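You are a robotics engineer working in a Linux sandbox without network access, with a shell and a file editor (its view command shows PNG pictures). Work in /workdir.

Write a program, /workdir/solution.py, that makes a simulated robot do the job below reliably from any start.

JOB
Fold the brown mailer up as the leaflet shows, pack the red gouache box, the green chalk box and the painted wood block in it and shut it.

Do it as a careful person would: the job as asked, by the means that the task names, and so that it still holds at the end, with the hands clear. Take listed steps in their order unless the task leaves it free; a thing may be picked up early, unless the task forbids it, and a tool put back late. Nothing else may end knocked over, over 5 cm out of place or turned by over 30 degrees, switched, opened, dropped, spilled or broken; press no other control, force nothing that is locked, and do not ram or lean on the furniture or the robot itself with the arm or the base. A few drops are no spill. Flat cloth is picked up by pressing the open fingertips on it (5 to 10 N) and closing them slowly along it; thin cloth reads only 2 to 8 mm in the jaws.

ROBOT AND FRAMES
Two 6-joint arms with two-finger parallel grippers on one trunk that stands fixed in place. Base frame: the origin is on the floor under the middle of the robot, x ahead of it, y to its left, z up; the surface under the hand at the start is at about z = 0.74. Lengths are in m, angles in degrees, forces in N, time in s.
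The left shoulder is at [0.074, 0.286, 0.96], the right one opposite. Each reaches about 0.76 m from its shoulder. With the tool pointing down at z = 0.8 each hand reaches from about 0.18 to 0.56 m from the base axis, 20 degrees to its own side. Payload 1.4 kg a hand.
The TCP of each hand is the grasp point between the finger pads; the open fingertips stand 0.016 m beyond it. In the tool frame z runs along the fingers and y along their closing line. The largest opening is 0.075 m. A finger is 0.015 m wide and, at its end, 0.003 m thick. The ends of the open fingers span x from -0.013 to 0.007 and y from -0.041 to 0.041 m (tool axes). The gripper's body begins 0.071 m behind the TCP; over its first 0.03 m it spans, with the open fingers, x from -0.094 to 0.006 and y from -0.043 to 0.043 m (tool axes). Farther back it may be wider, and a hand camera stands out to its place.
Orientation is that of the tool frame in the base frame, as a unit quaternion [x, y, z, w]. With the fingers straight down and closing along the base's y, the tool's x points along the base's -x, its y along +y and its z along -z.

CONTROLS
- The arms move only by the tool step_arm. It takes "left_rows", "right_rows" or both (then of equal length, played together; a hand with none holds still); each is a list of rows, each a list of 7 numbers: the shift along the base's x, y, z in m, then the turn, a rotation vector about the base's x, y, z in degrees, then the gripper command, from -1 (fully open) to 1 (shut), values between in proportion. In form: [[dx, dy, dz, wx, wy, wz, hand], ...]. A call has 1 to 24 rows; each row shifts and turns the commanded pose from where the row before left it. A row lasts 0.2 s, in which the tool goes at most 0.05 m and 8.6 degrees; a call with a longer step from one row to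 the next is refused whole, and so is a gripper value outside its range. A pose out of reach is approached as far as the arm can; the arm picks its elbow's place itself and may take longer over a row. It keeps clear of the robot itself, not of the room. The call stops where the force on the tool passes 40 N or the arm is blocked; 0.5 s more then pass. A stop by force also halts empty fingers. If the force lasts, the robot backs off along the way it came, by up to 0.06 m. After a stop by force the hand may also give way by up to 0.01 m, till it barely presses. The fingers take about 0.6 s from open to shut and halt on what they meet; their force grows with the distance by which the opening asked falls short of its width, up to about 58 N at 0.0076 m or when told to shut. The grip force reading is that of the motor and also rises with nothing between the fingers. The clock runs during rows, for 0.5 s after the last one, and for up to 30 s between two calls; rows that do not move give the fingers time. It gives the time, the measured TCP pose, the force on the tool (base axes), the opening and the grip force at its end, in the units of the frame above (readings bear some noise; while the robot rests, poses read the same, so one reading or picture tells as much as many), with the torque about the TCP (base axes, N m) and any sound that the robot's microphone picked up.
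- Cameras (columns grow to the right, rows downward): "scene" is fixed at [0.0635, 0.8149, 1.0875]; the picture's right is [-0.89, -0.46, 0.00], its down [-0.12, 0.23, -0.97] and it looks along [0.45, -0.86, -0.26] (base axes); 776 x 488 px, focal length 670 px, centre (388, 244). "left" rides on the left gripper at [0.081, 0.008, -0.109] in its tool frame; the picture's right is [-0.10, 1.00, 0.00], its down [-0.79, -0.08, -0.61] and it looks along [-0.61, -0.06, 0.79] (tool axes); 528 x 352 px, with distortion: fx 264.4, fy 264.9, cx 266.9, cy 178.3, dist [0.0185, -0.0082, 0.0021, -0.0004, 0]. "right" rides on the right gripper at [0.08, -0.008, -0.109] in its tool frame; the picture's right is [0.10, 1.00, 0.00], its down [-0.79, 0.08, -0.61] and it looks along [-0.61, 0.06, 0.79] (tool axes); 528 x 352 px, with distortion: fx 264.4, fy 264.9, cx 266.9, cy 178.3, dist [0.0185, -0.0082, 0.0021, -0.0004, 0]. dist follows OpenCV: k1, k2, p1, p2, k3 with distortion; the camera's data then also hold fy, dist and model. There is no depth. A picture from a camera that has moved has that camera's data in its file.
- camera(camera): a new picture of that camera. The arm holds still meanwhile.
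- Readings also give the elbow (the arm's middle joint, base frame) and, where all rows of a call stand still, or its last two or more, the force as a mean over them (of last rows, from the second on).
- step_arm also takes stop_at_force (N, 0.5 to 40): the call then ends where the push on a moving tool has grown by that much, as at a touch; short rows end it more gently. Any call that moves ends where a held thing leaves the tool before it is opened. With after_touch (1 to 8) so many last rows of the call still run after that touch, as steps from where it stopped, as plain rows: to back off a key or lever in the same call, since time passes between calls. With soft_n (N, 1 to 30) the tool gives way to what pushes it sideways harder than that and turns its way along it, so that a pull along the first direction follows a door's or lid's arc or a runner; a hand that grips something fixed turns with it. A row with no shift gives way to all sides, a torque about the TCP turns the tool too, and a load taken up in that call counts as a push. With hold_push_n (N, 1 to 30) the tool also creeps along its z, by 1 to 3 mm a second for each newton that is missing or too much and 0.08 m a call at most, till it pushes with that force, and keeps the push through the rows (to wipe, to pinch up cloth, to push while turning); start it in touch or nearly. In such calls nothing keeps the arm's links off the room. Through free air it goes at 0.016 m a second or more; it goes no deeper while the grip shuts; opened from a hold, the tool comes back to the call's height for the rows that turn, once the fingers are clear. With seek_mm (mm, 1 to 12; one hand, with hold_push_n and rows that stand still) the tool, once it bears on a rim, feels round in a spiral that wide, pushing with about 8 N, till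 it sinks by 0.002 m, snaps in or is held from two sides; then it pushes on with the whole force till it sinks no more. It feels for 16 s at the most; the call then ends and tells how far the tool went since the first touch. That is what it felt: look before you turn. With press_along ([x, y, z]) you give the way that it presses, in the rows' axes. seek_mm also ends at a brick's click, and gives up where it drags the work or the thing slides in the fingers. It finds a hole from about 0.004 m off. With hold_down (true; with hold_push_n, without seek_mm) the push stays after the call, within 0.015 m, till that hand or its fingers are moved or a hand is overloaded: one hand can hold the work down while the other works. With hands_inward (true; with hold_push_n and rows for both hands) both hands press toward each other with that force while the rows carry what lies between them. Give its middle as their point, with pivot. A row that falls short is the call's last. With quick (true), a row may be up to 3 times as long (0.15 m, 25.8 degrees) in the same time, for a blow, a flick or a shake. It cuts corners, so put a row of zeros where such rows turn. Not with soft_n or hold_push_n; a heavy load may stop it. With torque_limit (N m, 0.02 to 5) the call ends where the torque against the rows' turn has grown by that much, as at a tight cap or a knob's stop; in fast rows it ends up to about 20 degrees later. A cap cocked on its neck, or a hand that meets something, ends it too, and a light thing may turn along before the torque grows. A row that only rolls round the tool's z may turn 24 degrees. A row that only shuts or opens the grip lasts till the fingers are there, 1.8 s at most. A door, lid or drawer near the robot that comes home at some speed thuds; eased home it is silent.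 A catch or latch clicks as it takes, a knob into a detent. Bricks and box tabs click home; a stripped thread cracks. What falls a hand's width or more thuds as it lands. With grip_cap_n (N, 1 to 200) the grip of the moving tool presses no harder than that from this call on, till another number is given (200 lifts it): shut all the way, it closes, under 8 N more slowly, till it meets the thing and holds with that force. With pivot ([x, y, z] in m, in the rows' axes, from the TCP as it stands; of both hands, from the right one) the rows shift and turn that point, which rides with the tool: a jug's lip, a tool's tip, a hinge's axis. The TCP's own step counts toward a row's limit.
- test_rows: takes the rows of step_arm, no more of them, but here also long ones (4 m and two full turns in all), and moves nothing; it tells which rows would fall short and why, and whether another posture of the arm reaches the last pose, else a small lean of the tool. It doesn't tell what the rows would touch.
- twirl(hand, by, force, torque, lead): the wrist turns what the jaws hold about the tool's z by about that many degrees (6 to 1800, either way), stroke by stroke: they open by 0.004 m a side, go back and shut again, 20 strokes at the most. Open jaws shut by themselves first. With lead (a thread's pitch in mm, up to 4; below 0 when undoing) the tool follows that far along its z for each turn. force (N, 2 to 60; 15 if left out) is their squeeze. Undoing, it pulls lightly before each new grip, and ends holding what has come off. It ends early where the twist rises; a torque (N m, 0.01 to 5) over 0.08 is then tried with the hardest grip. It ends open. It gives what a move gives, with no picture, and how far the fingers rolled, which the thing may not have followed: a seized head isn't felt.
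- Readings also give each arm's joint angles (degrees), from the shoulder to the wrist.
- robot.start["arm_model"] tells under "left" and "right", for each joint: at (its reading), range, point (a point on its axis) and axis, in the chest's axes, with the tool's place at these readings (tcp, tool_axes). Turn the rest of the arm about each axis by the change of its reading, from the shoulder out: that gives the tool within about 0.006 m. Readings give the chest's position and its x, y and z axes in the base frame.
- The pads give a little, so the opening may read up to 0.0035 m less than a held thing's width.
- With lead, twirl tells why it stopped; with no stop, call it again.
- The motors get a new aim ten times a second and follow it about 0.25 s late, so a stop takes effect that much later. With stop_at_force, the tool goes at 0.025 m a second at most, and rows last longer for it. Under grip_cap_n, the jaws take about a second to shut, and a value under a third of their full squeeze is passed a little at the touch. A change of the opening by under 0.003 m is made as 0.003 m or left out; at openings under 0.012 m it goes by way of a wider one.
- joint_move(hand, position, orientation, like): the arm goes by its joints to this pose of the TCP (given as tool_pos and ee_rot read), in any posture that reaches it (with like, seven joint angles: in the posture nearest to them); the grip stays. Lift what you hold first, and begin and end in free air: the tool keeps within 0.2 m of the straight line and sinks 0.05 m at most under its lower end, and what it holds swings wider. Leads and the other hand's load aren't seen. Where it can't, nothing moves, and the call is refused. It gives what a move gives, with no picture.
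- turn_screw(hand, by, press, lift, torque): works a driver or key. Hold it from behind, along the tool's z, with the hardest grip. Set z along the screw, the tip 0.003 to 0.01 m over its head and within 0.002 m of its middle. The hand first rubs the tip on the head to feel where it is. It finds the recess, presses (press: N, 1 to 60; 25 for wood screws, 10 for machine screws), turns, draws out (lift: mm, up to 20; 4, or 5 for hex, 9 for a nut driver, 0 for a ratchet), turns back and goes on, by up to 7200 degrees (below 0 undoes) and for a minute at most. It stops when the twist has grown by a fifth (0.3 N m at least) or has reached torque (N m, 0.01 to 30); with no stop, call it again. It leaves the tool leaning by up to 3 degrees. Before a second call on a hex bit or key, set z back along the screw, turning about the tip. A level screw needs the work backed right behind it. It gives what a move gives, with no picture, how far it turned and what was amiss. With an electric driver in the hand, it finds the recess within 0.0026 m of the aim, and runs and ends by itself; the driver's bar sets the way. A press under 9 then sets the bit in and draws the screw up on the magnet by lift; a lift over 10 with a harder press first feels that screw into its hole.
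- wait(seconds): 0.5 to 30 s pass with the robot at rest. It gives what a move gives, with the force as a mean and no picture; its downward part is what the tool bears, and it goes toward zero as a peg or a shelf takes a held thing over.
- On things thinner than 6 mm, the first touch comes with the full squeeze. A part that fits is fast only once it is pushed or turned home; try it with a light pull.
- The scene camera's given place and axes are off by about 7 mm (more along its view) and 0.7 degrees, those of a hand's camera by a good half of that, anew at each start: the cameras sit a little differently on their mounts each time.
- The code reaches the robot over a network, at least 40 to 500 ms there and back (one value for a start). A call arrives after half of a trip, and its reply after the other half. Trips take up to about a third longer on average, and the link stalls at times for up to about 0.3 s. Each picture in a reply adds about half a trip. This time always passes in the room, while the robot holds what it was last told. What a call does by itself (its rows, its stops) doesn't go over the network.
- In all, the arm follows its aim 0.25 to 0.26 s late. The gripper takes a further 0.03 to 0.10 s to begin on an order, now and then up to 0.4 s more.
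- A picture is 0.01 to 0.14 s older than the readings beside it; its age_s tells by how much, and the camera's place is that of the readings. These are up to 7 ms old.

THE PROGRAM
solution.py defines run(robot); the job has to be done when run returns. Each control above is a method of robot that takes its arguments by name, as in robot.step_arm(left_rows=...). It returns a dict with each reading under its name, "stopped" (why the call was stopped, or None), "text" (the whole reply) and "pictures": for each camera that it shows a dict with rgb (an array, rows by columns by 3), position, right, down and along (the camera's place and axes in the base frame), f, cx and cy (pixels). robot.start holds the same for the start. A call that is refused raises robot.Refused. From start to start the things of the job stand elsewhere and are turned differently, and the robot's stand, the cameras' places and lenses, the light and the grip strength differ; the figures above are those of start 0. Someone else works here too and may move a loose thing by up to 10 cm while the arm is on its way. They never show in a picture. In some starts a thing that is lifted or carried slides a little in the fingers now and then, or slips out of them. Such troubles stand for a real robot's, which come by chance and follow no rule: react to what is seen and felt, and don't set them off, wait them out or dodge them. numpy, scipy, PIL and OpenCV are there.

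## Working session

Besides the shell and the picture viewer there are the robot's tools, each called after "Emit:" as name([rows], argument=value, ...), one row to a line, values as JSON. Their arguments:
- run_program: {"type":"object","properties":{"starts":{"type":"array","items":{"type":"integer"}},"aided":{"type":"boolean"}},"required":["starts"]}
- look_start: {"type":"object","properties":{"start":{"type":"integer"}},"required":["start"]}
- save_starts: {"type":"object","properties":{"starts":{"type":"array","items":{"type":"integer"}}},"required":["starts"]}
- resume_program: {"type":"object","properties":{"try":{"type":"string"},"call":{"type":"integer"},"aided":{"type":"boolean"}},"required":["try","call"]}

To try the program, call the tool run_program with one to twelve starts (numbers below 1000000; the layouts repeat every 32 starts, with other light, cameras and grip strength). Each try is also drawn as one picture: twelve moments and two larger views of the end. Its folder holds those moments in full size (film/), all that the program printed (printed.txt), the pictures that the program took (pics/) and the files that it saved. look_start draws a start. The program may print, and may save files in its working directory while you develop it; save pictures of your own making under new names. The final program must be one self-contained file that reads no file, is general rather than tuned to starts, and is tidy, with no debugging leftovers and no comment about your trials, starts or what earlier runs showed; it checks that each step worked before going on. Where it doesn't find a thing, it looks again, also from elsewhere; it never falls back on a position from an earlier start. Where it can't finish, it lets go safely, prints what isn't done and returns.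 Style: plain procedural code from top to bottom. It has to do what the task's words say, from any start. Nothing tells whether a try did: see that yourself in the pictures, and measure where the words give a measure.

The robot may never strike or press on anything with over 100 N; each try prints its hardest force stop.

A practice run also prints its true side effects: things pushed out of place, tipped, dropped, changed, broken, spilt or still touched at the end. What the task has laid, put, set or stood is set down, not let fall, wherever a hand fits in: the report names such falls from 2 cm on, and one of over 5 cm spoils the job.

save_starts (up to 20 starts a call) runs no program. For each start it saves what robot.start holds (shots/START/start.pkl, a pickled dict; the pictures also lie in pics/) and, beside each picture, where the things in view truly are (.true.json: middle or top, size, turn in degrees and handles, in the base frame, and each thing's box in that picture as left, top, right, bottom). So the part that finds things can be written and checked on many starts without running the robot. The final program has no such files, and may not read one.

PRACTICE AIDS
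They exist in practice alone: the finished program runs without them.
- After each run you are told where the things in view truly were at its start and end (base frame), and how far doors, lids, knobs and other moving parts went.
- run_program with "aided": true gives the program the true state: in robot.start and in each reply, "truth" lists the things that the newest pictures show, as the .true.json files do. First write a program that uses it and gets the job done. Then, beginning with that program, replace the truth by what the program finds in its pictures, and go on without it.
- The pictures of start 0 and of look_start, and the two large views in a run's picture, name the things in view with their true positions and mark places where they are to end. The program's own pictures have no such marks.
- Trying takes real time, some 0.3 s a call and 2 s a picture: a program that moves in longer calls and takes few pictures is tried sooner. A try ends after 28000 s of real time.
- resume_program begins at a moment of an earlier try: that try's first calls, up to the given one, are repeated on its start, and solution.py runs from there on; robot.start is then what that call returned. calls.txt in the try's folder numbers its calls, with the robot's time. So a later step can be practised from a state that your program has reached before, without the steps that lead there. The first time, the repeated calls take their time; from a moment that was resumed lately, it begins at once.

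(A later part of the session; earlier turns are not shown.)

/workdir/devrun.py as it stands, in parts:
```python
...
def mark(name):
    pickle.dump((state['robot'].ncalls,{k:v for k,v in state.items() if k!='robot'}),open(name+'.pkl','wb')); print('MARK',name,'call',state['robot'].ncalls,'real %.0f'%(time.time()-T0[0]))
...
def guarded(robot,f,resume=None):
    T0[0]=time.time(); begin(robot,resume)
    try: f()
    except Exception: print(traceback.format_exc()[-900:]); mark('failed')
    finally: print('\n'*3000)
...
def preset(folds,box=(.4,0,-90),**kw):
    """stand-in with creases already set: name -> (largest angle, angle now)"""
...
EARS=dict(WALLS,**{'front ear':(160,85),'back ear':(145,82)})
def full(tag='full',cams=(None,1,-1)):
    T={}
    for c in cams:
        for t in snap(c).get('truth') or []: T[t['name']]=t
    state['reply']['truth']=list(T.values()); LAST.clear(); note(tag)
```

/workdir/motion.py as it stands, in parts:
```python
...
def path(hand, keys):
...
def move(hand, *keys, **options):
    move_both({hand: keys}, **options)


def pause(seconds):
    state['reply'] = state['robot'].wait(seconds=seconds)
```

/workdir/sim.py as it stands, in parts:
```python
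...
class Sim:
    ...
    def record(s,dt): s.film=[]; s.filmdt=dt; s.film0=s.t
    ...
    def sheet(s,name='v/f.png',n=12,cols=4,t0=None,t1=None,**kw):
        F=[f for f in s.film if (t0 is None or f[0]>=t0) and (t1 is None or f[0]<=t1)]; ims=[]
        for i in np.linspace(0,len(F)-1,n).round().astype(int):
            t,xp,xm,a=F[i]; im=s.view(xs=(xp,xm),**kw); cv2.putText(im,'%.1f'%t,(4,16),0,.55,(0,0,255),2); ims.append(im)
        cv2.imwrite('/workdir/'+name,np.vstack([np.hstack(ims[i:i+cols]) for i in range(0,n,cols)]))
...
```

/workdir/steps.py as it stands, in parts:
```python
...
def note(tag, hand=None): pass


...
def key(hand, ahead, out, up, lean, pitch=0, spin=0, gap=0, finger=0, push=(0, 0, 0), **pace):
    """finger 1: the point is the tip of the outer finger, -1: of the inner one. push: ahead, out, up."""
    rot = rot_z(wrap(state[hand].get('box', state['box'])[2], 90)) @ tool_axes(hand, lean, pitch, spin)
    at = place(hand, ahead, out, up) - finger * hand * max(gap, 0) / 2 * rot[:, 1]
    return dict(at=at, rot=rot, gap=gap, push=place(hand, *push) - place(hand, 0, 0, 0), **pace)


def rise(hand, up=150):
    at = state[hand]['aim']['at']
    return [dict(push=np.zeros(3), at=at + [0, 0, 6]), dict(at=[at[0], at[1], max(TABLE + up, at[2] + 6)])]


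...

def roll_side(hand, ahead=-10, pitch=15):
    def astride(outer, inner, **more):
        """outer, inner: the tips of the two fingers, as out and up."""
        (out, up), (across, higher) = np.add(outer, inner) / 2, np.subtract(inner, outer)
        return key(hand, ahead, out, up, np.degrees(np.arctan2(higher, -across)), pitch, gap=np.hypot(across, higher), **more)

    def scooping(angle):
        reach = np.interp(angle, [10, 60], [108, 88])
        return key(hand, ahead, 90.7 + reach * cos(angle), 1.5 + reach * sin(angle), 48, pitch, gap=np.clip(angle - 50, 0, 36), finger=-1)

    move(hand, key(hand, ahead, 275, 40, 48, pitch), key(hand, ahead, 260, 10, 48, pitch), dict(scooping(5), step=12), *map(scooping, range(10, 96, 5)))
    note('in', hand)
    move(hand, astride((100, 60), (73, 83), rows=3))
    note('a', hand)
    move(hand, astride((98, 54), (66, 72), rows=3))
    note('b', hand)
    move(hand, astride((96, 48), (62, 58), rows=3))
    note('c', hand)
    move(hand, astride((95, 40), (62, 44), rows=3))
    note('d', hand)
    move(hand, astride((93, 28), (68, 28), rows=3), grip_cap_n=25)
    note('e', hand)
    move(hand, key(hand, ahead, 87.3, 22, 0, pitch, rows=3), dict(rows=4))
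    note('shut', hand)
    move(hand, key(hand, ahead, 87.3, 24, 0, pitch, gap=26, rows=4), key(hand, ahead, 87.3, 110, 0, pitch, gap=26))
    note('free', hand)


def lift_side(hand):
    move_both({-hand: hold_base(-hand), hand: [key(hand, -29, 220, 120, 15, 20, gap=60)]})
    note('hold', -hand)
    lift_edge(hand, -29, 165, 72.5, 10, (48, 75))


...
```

```bash
cd /workdir; python3 - <<'E'
s=open('steps.py').read()
a=s.index("def roll_side"); b=s.index("def lift_side")
s=s[:a]+'''def iron_side(hand, ahead=-15, pitch=15):
    scooping = lambda angle: key(hand, ahead, 90.7 + 108 * cos(angle), 1.5 + 108 * sin(angle), np.interp(angle, [30, 100], [48, 70]), pitch)
    ironing = lambda out, up, **more: key(hand, ahead, out, up, 72, pitch, **more)
    move(hand, key(hand, ahead, 275, 40, 48, pitch), key(hand, ahead, 260, 10, 48, pitch), dict(scooping(5), step=12), *map(scooping, range(10, 101, 5)))
    note('in', hand)
    move(hand, ironing(56, 94, rows=3), ironing(50, 80, rows=3))
    note('flat', hand)
    move(hand, ironing(46, 76, push=(0, -2, -5), rows=4))
    note('5', hand)
    move(hand, ironing(44, 72, push=(0, -2, -12), rows=4), dict(rows=4))
    note('12', hand)
    move(hand, ironing(50, 80, rows=4), ironing(90, 115, rows=3), ironing(190, 110))
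    note('free', hand)


def buckle_side(hand, ahead=-15, pitch=15):
    def gripping(slope, force, **more):
        return key(hand, ahead, np.interp(slope, [42, 105], [165, 160]) + 24 * cos(slope), 7 + 24 * sin(slope), 90 - slope, pitch, push=(0, -force, 0), **more)

    under = lambda out, up, **more: key(hand, ahead, out, up, 48, pitch, gap=60, finger=1, **more)
    move(hand, under(275, 40), under(265, 8), under(205, 8, step=12), key(hand, ahead, 165 + 24 * cos(42), 1.5 + 24 * sin(42), 48, pitch, rows=6), dict(rows=4), grip_cap_n=40)
    note('pinch', hand)
    move(hand, gripping(45, 0, rows=2), gripping(50, 10, rows=5))
    note('push', hand)
    move(hand, *[gripping(slope, 11) for slope in range(55, 81, 5)])
    note('80', hand)
    move(hand, *[gripping(slope, 11) for slope in range(85, 111, 5)])
    note('110', hand)
    pause(2)
    lifted = lambda outer, slope, reach=24, **more: key(hand, ahead, 90.7 + 73 * cos(outer) + reach * cos(slope), 5 + 73 * sin(outer) + reach * sin(slope), 90 - slope, pitch, **more)
    move(hand, gripping(100, 0, rows=5), *[lifted(outer, 100) for outer in range(10, 61, 10)])
    note('lift', hand)
    move(hand, lifted(30, 100, rows=4), lifted(30, 100, gap=40, rows=3), lifted(30, 100, 90, gap=40), key(hand, ahead, 220, 130, 20, pitch, gap=40))
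    note('free', hand)


def roll_side(hand, ahead=-10, pitch=15):
    def astride(outer, inner, **more):
        """outer, inner: the tips of the two fingers, as out and up."""
        (out, up), (across, higher) = np.add(outer, inner) / 2, np.subtract(inner, outer)
        return key(hand, ahead, out, up, np.degrees(np.arctan2(higher, -across)), pitch, gap=np.hypot(across, higher), **more)

    move(hand, astride((225, 70), (183, 118)), astride((200, 15), (158, 63)), astride((145, 18), (103, 70), step=15), astride((120, 42), (76, 94), step=8), astride((96, 52), (48, 92), step=8))
    note('in', hand)
    move(hand, astride((95, 50), (42, 78), rows=3), astride((94, 46), (44, 56), rows=3))
    note('100', hand)
    move(hand, astride((94, 36), (54, 36), rows=3))
    note('140', hand)
    move(hand, astride((93, 26), (68, 26), rows=3), grip_cap_n=25)
    note('150', hand)
    move(hand, key(hand, ahead, 87.3, 20, 0, pitch, rows=3), dict(rows=4))
    note('shut', hand)
    move(hand, dict(rows=5), grip_cap_n=58)
    note('58', hand)
    move(hand, key(hand, ahead, 87.3, 24, 0, pitch, gap=26, rows=4), key(hand, ahead, 87.3, 110, 0, pitch, gap=26))
    note('free', hand)


'''+s[b:]
open('steps.py','w').write(s)
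E
cat > t3.py <<'E'
from devrun import *
import sys
s=preset(EARS); s.record(.2); t0=s.t
try:
    lift_side(1); t0=s.t; [iron_side,buckle_side][int(sys.argv[1])](1); roll_side(1)
except Trouble as e: print(e)
s.sheet(name='v/f%s.png'%sys.argv[1],az=180,el=4,dist=.4,at=(.4,.12,.81),n=16,t0=t0+3,t1=s.t-4)
E
python3 t3.py 0 > /tmp/o0 & python3 t3.py 1 > /tmp/o1; wait; tail -n +6 /tmp/o0; echo; tail -n +6 /tmp/o1
```

```text
 12  35 in     l e(0,1,0) w0 F(0,1,0) g0 B=80 lbe=88 lfe=88 lO=83 lt=6 lI=48  {lf-1|lI 3 lf1|lI 1}
 13  37 flat   l e(1,-1,4) w1 F(0,0,1) g0 lbe=90 lfe=90 lO=90 lt=12 lI=74  {lf1|lI 1 lf-1|lI 1}
 14  38 5      l e(1,-1,2) w1 F(-3,3,8) g0 lbe=104 lfe=102 lO=92 lI=77  {lf1|lI 7 lf-1|lI 1}
 15  40 12     l e(1,-5,3) w1 F(-4,0,15) g0 lbe=107 lfe=106 lt=55 lI=42 box(2,1,0)  {lf1|lI 17 lf-1|lI 1 lf1|lt 6}
 16  43 free   l e(2,3,0) w1 F(0,0,0) g0 lbe=85 lfe=89 lO=50 lt=25  {lf1|lt 6 lf1|lI 9 lf-1|lI 1}
 17  48 in     l e(1,0,2) w0 F(0,0,1) g62 lbe=89 lO=88 lt=30 lI=44  {lf-1|lI 8 lf1|lO 1}
 18  50 100    l e(2,-1,3) w1 F(-1,0,1) g51 lbe=94 lfe=95 lO=91 lt=42 lI=72  {lf1|lO 5 lf-1|lI 2}
 19  51 140    l e(3,-2,9) w1 F(-1,1,5) g40 lI=92  {lf-1|lI 3 lf1|lO 7}
 20  52 150    l e(3,-1,16) w0 F(-6,2,18) g28 lbe=92 lfe=92 lt=37 lI=113  {lf1|lO 12 lf-1|lI 20}
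 21  54 shut   l e(3,-5,22) w1 F(-9,3,25) g24 lbe=90 lfe=89 lI=116  {lf1|lO 24 lf-1|lI 26}
 22  56 58     l e(4,2,18) w1 F(-5,18,30) g8 lt=50 lI=130 box(4,1,0)  {lf1|lO 49 lf-1|lI 67}
 23  58 free   l e(2,-4,6) w2 F(0,0,0) g26 B=77 lbe=85 lO=52 lt=25 lI=73  {lf1|lO 38 lf-1|lI 40 lf1|lt 3}

 11  32 pinch  l e(0,0,-1) w0 F(-3,4,2) g3 lI=40  {lf1|lI 13 lf-1|lI 11}
 12  34 push   l e(0,1,0) w1 F(-1,9,1) g3 lO=5 lt=5  {lf1|lI 15 lf-1|lI 15}
 13  36 80     l e(0,3,3) w1 F(-2,9,2) g3 lO=7 lt=12 lI=62 box(2,0,0)  {lf1|lI 15 lf-1|lI 12}
 14  38 110    l e(0,5,4) w2 F(2,8,2) g3 lt=17 lI=88 CLEAR37  {lf1|lI 15 lf-1|lI 11}
 16  43 lift   l e(0,1,-3) w1 F(2,-1,-3) g3 lO=60 lt=3 lI=38  {lf1|lI 15 lf-1|lI 14}
 17  46 free   l e(0,3,0) w1 F(0,0,0) g40 lO=24 lI=48  {lf1|lI 13 lf-1|lI 14}
 18  51 in     l e(-2,20,-11) w5 F(-2,8,5) g64 lfe=94 lO=57 lI=110  {lf-1|lI 10 lf1|lO 16}
 19  53 100    l e(0,0,10) w3 F(-4,10,6) g63 F=91 B=89 Lid=-4 lbe=136 lfe=152 lO=80 lt=-16 lI=124 box(4,-1,-1) tilt1  {lf1|lO 43 lf-1|lI 40 lf1|lW 1 lf-1|Lid 4 rf-1|F 9}
 20  54 140    l e(6,-12,35) w7 F(-6,13,15) g63 rO=5 lbe=138 lfe=154 lt=-10 lI=119 box(8,-3,-3) tilt5  {lf1|lW 0 lf1|lO 43 lf-1|Lid 5 lf-1|lI 41 rf-1|F 11 lf1|lt 14 lmotor|T 12 rf1|F 6}
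 21  55 150    l e(9,-17,40) w8 F(-7,11,18) g64 rO=3 lt=-2 lI=112 box(10,-4,-4) tilt3  {lmotor|T 11 lf1|lO 20 lf1|lt 11 lf-1|lI 24 rf1|F 6 rf-1|F 3}
 22  57 shut   l e(13,-24,39) w9 F(-8,6,12) g65 T=14 rO=1 box(12,-5,-5) tilt1  {lmotor|T 8 lf1|lO 6 lf1|lt 11 lf-1|lI 25 rf1|F 3 rf-1|F 3}
 23  59 58     l e(13,-24,38) w9 F(-6,10,16) g64 T=16  {lmotor|T 8 lf1|lO 11 lf1|lt 32 lf-1|lI 57 rf1|F 3 rf-1|F 4}
 24  61 free   l e(9,-28,-15) w7 F(2,-6,-12) g64 F=80 B=82 Lid=-2 T=15 rO=13 lbe=86 lfe=118 lO=71 box(10,-5,-4) tilt13  {lmotor|T 8 lf1|lO 8 lf1|lt 32 lf-1|lI 61 rf1|F 3 rf-1|F 4}
```

```bash
cd /workdir; python3 - <<'E'
s=open('steps.py').read()
a=s.index("def buckle_side"); b=s.index("def roll_side")
s=s[:a]+s[b:]
a=s.index("    move(hand, astride((225, 70)"); b=s.index("    note('100', hand)")
s=s[:a]+'''    scooping = lambda angle: key(hand, ahead, 90.7 + 98 * cos(angle), 1.5 + 98 * sin(angle), 48, pitch, gap=min(angle - 40, 45), finger=-1)
    move(hand, *map(scooping, range(45, 96, 5)), astride((96, 58), (62, 92), rows=3))
    note('in', hand)
    move(hand, astride((95, 52), (50, 76), rows=3))
    note('70', hand)
    move(hand, astride((94, 46), (44, 56), rows=3))
'''+s[b:]
s=s.replace("def iron_side(hand, ahead=-15, pitch=15):","def iron_side(hand, force=12, ahead=-15, pitch=15):").replace("push=(0, -2, -12), rows=4)","push=(0, -2, -force), rows=4)")
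open('steps.py','w').write(s)
E
cat > t3.py <<'E'
from devrun import *
s=preset(EARS); s.record(.2); t0=s.t
try:
    lift_side(1); t0=s.t; iron_side(1,16); roll_side(1)
except Trouble as e: print(e)
s.sheet(az=180,el=4,dist=.4,at=(.4,.12,.81),n=16,t0=t0+5,t1=s.t-4)
E
python3 t3.py | tail -n +6
cat > solution.py <<'E'
import sys; sys.path.insert(0,'/workdir')
from devrun import *
def go():
    iron_side(1,13); roll_side(1); full()
    mark('left')
    move(-1,*rise(-1,110))
    lift_side(-1); iron_side(-1,18); roll_side(-1); full(); mark('right')
def run(robot): guarded(robot,go,('034_start15','lifted'))
E
```

```text
 12  35 in     l e(0,1,0) w0 F(0,1,0) g0 B=80 lbe=88 lfe=88 lO=83 lt=6 lI=48  {lf-1|lI 3 lf1|lI 1}
 13  37 flat   l e(1,-1,4) w1 F(0,0,1) g0 lbe=90 lfe=90 lO=90 lt=12 lI=74  {lf1|lI 1 lf-1|lI 1}
 14  38 5      l e(1,-1,2) w1 F(-3,3,8) g0 lbe=104 lfe=102 lO=92 lI=77  {lf1|lI 7 lf-1|lI 1}
 15  40 12     l e(1,-5,3) w1 F(-4,1,20) g0 lbe=106 lfe=105 lt=59 lI=34 box(2,1,0)  {lf1|lI 20 lf-1|lI 1 lf1|lt 10}
 16  43 free   l e(2,3,0) w1 F(0,0,0) g0 lbe=85 lfe=89 lO=50 lt=28 lI=41  {lf1|lt 9 lf1|lI 11 lf-1|lI 1}
 17  47 in     l e(-1,-5,14) w3 F(-4,4,8) g48 lbe=109 lfe=108 lO=94  {lf-1|lI 1 lf1|lt 2 lf1|lO 9}
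 18  48 70     l e(3,-1,4) w1 F(0,0,1) g51 lbe=92 lfe=92 lO=90 lt=36 lI=54  {lf1|lO 10 lf-1|lI 1}
 19  50 100    l e(3,-1,3) w1 F(-1,0,1) g51 lbe=94 lfe=95 lt=45 lI=69  {lf-1|lI 2 lf1|lO 3}
 20  51 140    l e(4,-2,10) w1 F(1,1,3) g40 lI=90  {lf-1|lI 4 lf1|lO 7}
 21  52 150    l e(3,-1,17) w1 F(-6,2,19) g27 lbe=92 lfe=92 lt=38 lI=112  {lf1|lO 12 lf-1|lI 19}
 22  54 shut   l e(3,-5,22) w1 F(-6,2,24) g24 lbe=90 lfe=90 lI=116  {lf1|lO 23 lf-1|lI 27}
 23  56 58     l e(7,4,17) w1 F(-4,12,20) g9 F=81 B=82 lt=58 lI=122 box(6,4,0)  {lf1|lO 66 lf-1|lI 59}
 24  58 free   l e(3,-1,5) w1 F(0,0,0) g26 B=80 lbe=85 lO=52 lt=29 lI=73  {lf1|lO 35 lf-1|lI 22}
```

Emit:
resume_program(try="runs/034_start15", call=158, aided=true)

```text
start 15: the program ran to its end; ended at 438 s after 42 calls; force stops 0; side effects: order box is still touched; order box left inner is still touched; picture: runs/037_start15/film.png
truly, at the start (base frame, m): brown mailer middle [0.4, -0.052, 0.741], turned -86.0 degrees; red gouache box middle [0.382, -0.353, 0.748], turned -162.0 degrees; brown mailer inside top [0.404, -0.051, 0.743], turned -86.0 degrees; green chalk box middle [0.55, -0.374, 0.748], turned -155.0 degrees; painted wood block middle [0.47, 0.342, 0.748], turned 14.0 degrees; brown mailer left front ear middle [0.303, 0.055, 0.741], turned to -0.0 degrees (shut 90.0, open 0.0); brown mailer left outer wall middle [0.391, 0.074, 0.741], turned to -0.0 degrees (shut 90.0, open 0.0); brown mailer left wall top middle [0.389, 0.111, 0.741], turned to 0.0 degrees (shut 90.0, open 0.0); brown mailer left inner wall middle [0.386, 0.149, 0.741], turned to 0.0 degrees (shut 90.0, open 0.0); brown mailer front wall middle [0.309, -0.058, 0.741], turned to 0.0 degrees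 (shut 90.0, open 0.0); brown mailer left back ear middle [0.482, 0.067, 0.741], turned to 0.0 degrees (shut 90.0, open 0.0); brown mailer right front ear middle [0.318, -0.17, 0.741], turned to -0.0 degrees (shut 90.0, open 0.0); brown mailer back wall middle [0.491, -0.045, 0.741], turned to -0.0 degrees (shut 90.0, open 0.0); brown mailer right outer wall middle [0.408, -0.177, 0.741], turned to -0.0 degrees (shut 90.0, open 0.0); brown mailer left lid wing middle [0.573, 0.065, 0.741], turned to 0.0 degrees (shut 90.0, open 0.0); brown mailer right wall top middle [0.411, -0.215, 0.741], turned to 0.0 degrees (shut 90.0, open 0.0)
truly, at the end (base frame, m): brown mailer middle [0.399, -0.008, 0.741], turned -93.0 degrees; red gouache box middle [0.382, -0.353, 0.748], turned -162.0 degrees; brown mailer inside top [0.403, -0.009, 0.743], turned -93.0 degrees; green chalk box middle [0.55, -0.374, 0.748], turned -155.0 degrees; painted wood block middle [0.47, 0.342, 0.748], turned 14.0 degrees; brown mailer left front ear middle [0.365, 0.083, 0.779], turned to 84.9 degrees (shut 90.0, open 0.0); brown mailer front wall middle [0.336, -0.005, 0.775], turned to 78.3 degrees (shut 90.0, open 0.0); brown mailer right inner wall middle [0.394, -0.112, 0.818], turned to 66.4 degrees (shut 90.0, open 0.0); brown mailer left outer wall middle [0.405, 0.107, 0.766], turned to 44.6 degrees (shut 90.0, open 0.0); brown mailer right wall top middle [0.393, -0.142, 0.799], turned to 34.6 degrees (shut 90.0, open 0.0); brown mailer left back ear middle [0.443, 0.081, 0.779], turned to 81.6 degrees (shut 90.0, open 0.0); brown mailer left inner wall middle [0.404, 0.102, 0.808], turned to 91.0 degrees (shut 90.0, open 0.0); brown mailer right front ear middle [0.356, -0.096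, 0.779], turned to 84.6 degrees (shut 90.0, open 0.0); brown mailer back wall middle [0.463, -0.011, 0.775], turned to 77.4 degrees (shut 90.0, open 0.0); brown mailer right outer wall middle [0.394, -0.12, 0.769], turned to 52.1 degrees (shut 90.0, open 0.0); brown mailer right lid wing middle [0.476, -0.117, 0.863], turned to 1.4 degrees (shut 90.0, open 0.0)
truly, parts that move: brown mailer left front ear turns from 90 (shut) to 0 (open) degrees: -0 at the start, -0 to 92.6 on the way, 84.9 at the end; brown mailer left outer wall turns from 90 (shut) to 0 (open) degrees: -0 at the start, -0 to 90.9 on the way, 44.6 at the end; brown mailer left wall top turns from 90 (shut) to 0 (open) degrees: 0 at the start, 0 to 45 on the way, 23.8 at the end; brown mailer left inner wall turns from 90 (shut) to 0 (open) degrees: 0 at the start, 0 to 126.6 on the way, 91 at the end; brown mailer front wall turns from 90 (shut) to 0 (open) degrees: 0 at the start, 0 to 78.3 on the way, 78.3 at the end; brown mailer left back ear turns from 90 (shut) to 0 (open) degrees: 0 at the start, 0 to 92.8 on the way, 81.6 at the end; brown mailer right front ear turns from 90 (shut) to 0 (open) degrees: -0 at the start, -0 to 117.5 on the way, 84.6 at the end; brown mailer back wall turns from 90 (shut) to 0 (open) degrees: -0 at the start, -0 to 80.3 on the way, 77.4 at the end
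```

```bash
cd /workdir; ./last
```

```text
/workdir/runs/037_start15
160 357 in     l e(-3,0,1) w1 F(0,1,3) g0 lI=68 rfe=84 F=76 lt=14 lfe=85 rbe=80 lO=63 lbe=82 B=80 box(-1,-4,0)
161 359 flat   l e(0,-1,2) w1 F(-2,1,2) g0 lI=92 lO=66
162 361 5      l e(1,-1,-2) w2 F(-4,4,9) g0 lI=96 lO=69
163 363 12     l e(2,1,0) w3 F(-4,8,21) g0
164 366 free   l e(9,3,-2) w2 F(-2,-1,0) g0 lI=53 lt=4 lO=34
165 370 in     l e(1,-2,1) w1 F(-3,2,1) g48 lI=60 lO=89 lfe=89 lbe=89 B=78
166 371 70     l e(3,-2,3) w1 F(-2,1,1) g51 lt=9 lI=78
167 372 100    l e(3,-2,3) w1 F(-2,2,2) g51 lI=98 lt=12 lO=91 lfe=93 lbe=93
168 374 140    l e(3,-1,4) w1 F(-2,2,1) g40 lI=123 lfe=90 lbe=90
169 375 150    l e(5,0,11) w1 F(0,0,14) g28 lI=127 lt=23
170 377 shut   l e(5,-4,14) w1 F(-2,1,14) g23 lI=123 lt=34
171 379 58     l e(4,-1,13) w1 F(-1,2,12) g14 lt=45
172 381 free   l e(-1,-1,1) w1 F(-1,1,-2) g27 lI=72 lt=20 lfe=85 lO=51 lbe=82
175 381 full   rfe=84 lI=72 F=78 rbe=80 lt=20 lfe=85 B=78 lO=51 lbe=82 box(-1,-4,0)
MARK left call 175 real 159
177 386 hold   l e(-2,-1,-3) w1 F(0,2,18) g0 lO=45 lI=91 lt=24 box(2,-4,-2)
179 394 top    r e(5,-30,-9) w7 F(-1,1,-3) g60
182 405 top    r e(-2,5,-4) w1 F(-2,4,3) g60 rI=49 rt=19
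183 407 set    r e(-1,3,-2) w1 F(2,-1,0) g60 rI=21 rt=5
185 415 in     r e(-3,4,-3) w1 F(2,1,2) g0 rI=32 rt=12 rfe=88 rO=86 rbe=88 B=77
186 417 flat   r e(-1,2,4) w1 F(-2,2,4) g0 rI=50 rt=26 rfe=106 rO=94 rbe=105
187 418 5      r e(-1,3,-2) w2 F(-2,4,7) g0 rI=54 rt=37
188 420 12     r e(-3,1,-3) w4 F(-1,5,23) g0 rI=25 rt=67 rfe=118 rbe=112
189 423 free   r e(10,2,0) w2 F(-2,-1,0) g0 rt=34 rO=52 rfe=84
190 427 in     r e(1,2,0) w1 F(-3,2,2) g48 rt=40 rI=30 rfe=88 rO=85 rbe=88
191 428 70     r e(3,-1,4) w2 F(-2,2,1) g51 rt=50 rI=37 rO=89 rbe=90
192 430 100    r e(3,-2,3) w1 F(-3,1,1) g51 rt=59 rI=52 rO=90 rfe=95 rbe=96
193 431 140    r e(3,-2,7) w2 F(-2,2,4) g40 rI=79 rt=57 rbe=94
194 432 150    r e(5,0,13) w1 F(-2,-1,15) g27 rI=102 rt=50 rfe=93
195 434 shut   r e(4,-4,17) w1 F(-2,1,18) g22 rI=112 rt=47 rfe=89 rbe=89
196 436 58     r e(4,0,16) w1 F(-2,1,15) g10 rI=125 rt=51
197 438 free   r e(3,-5,2) w2 F(0,0,-1) g26 rI=66 rt=35 rfe=85 rbe=81 rO=52
200 438 full   lfe=85 F=78 rI=66 lO=45 rt=35 lbe=82 lI=91 rfe=85 B=77 rO=52 rbe=80 lt=24 box(2,-4,-2)
MARK right call 200 real 447
```

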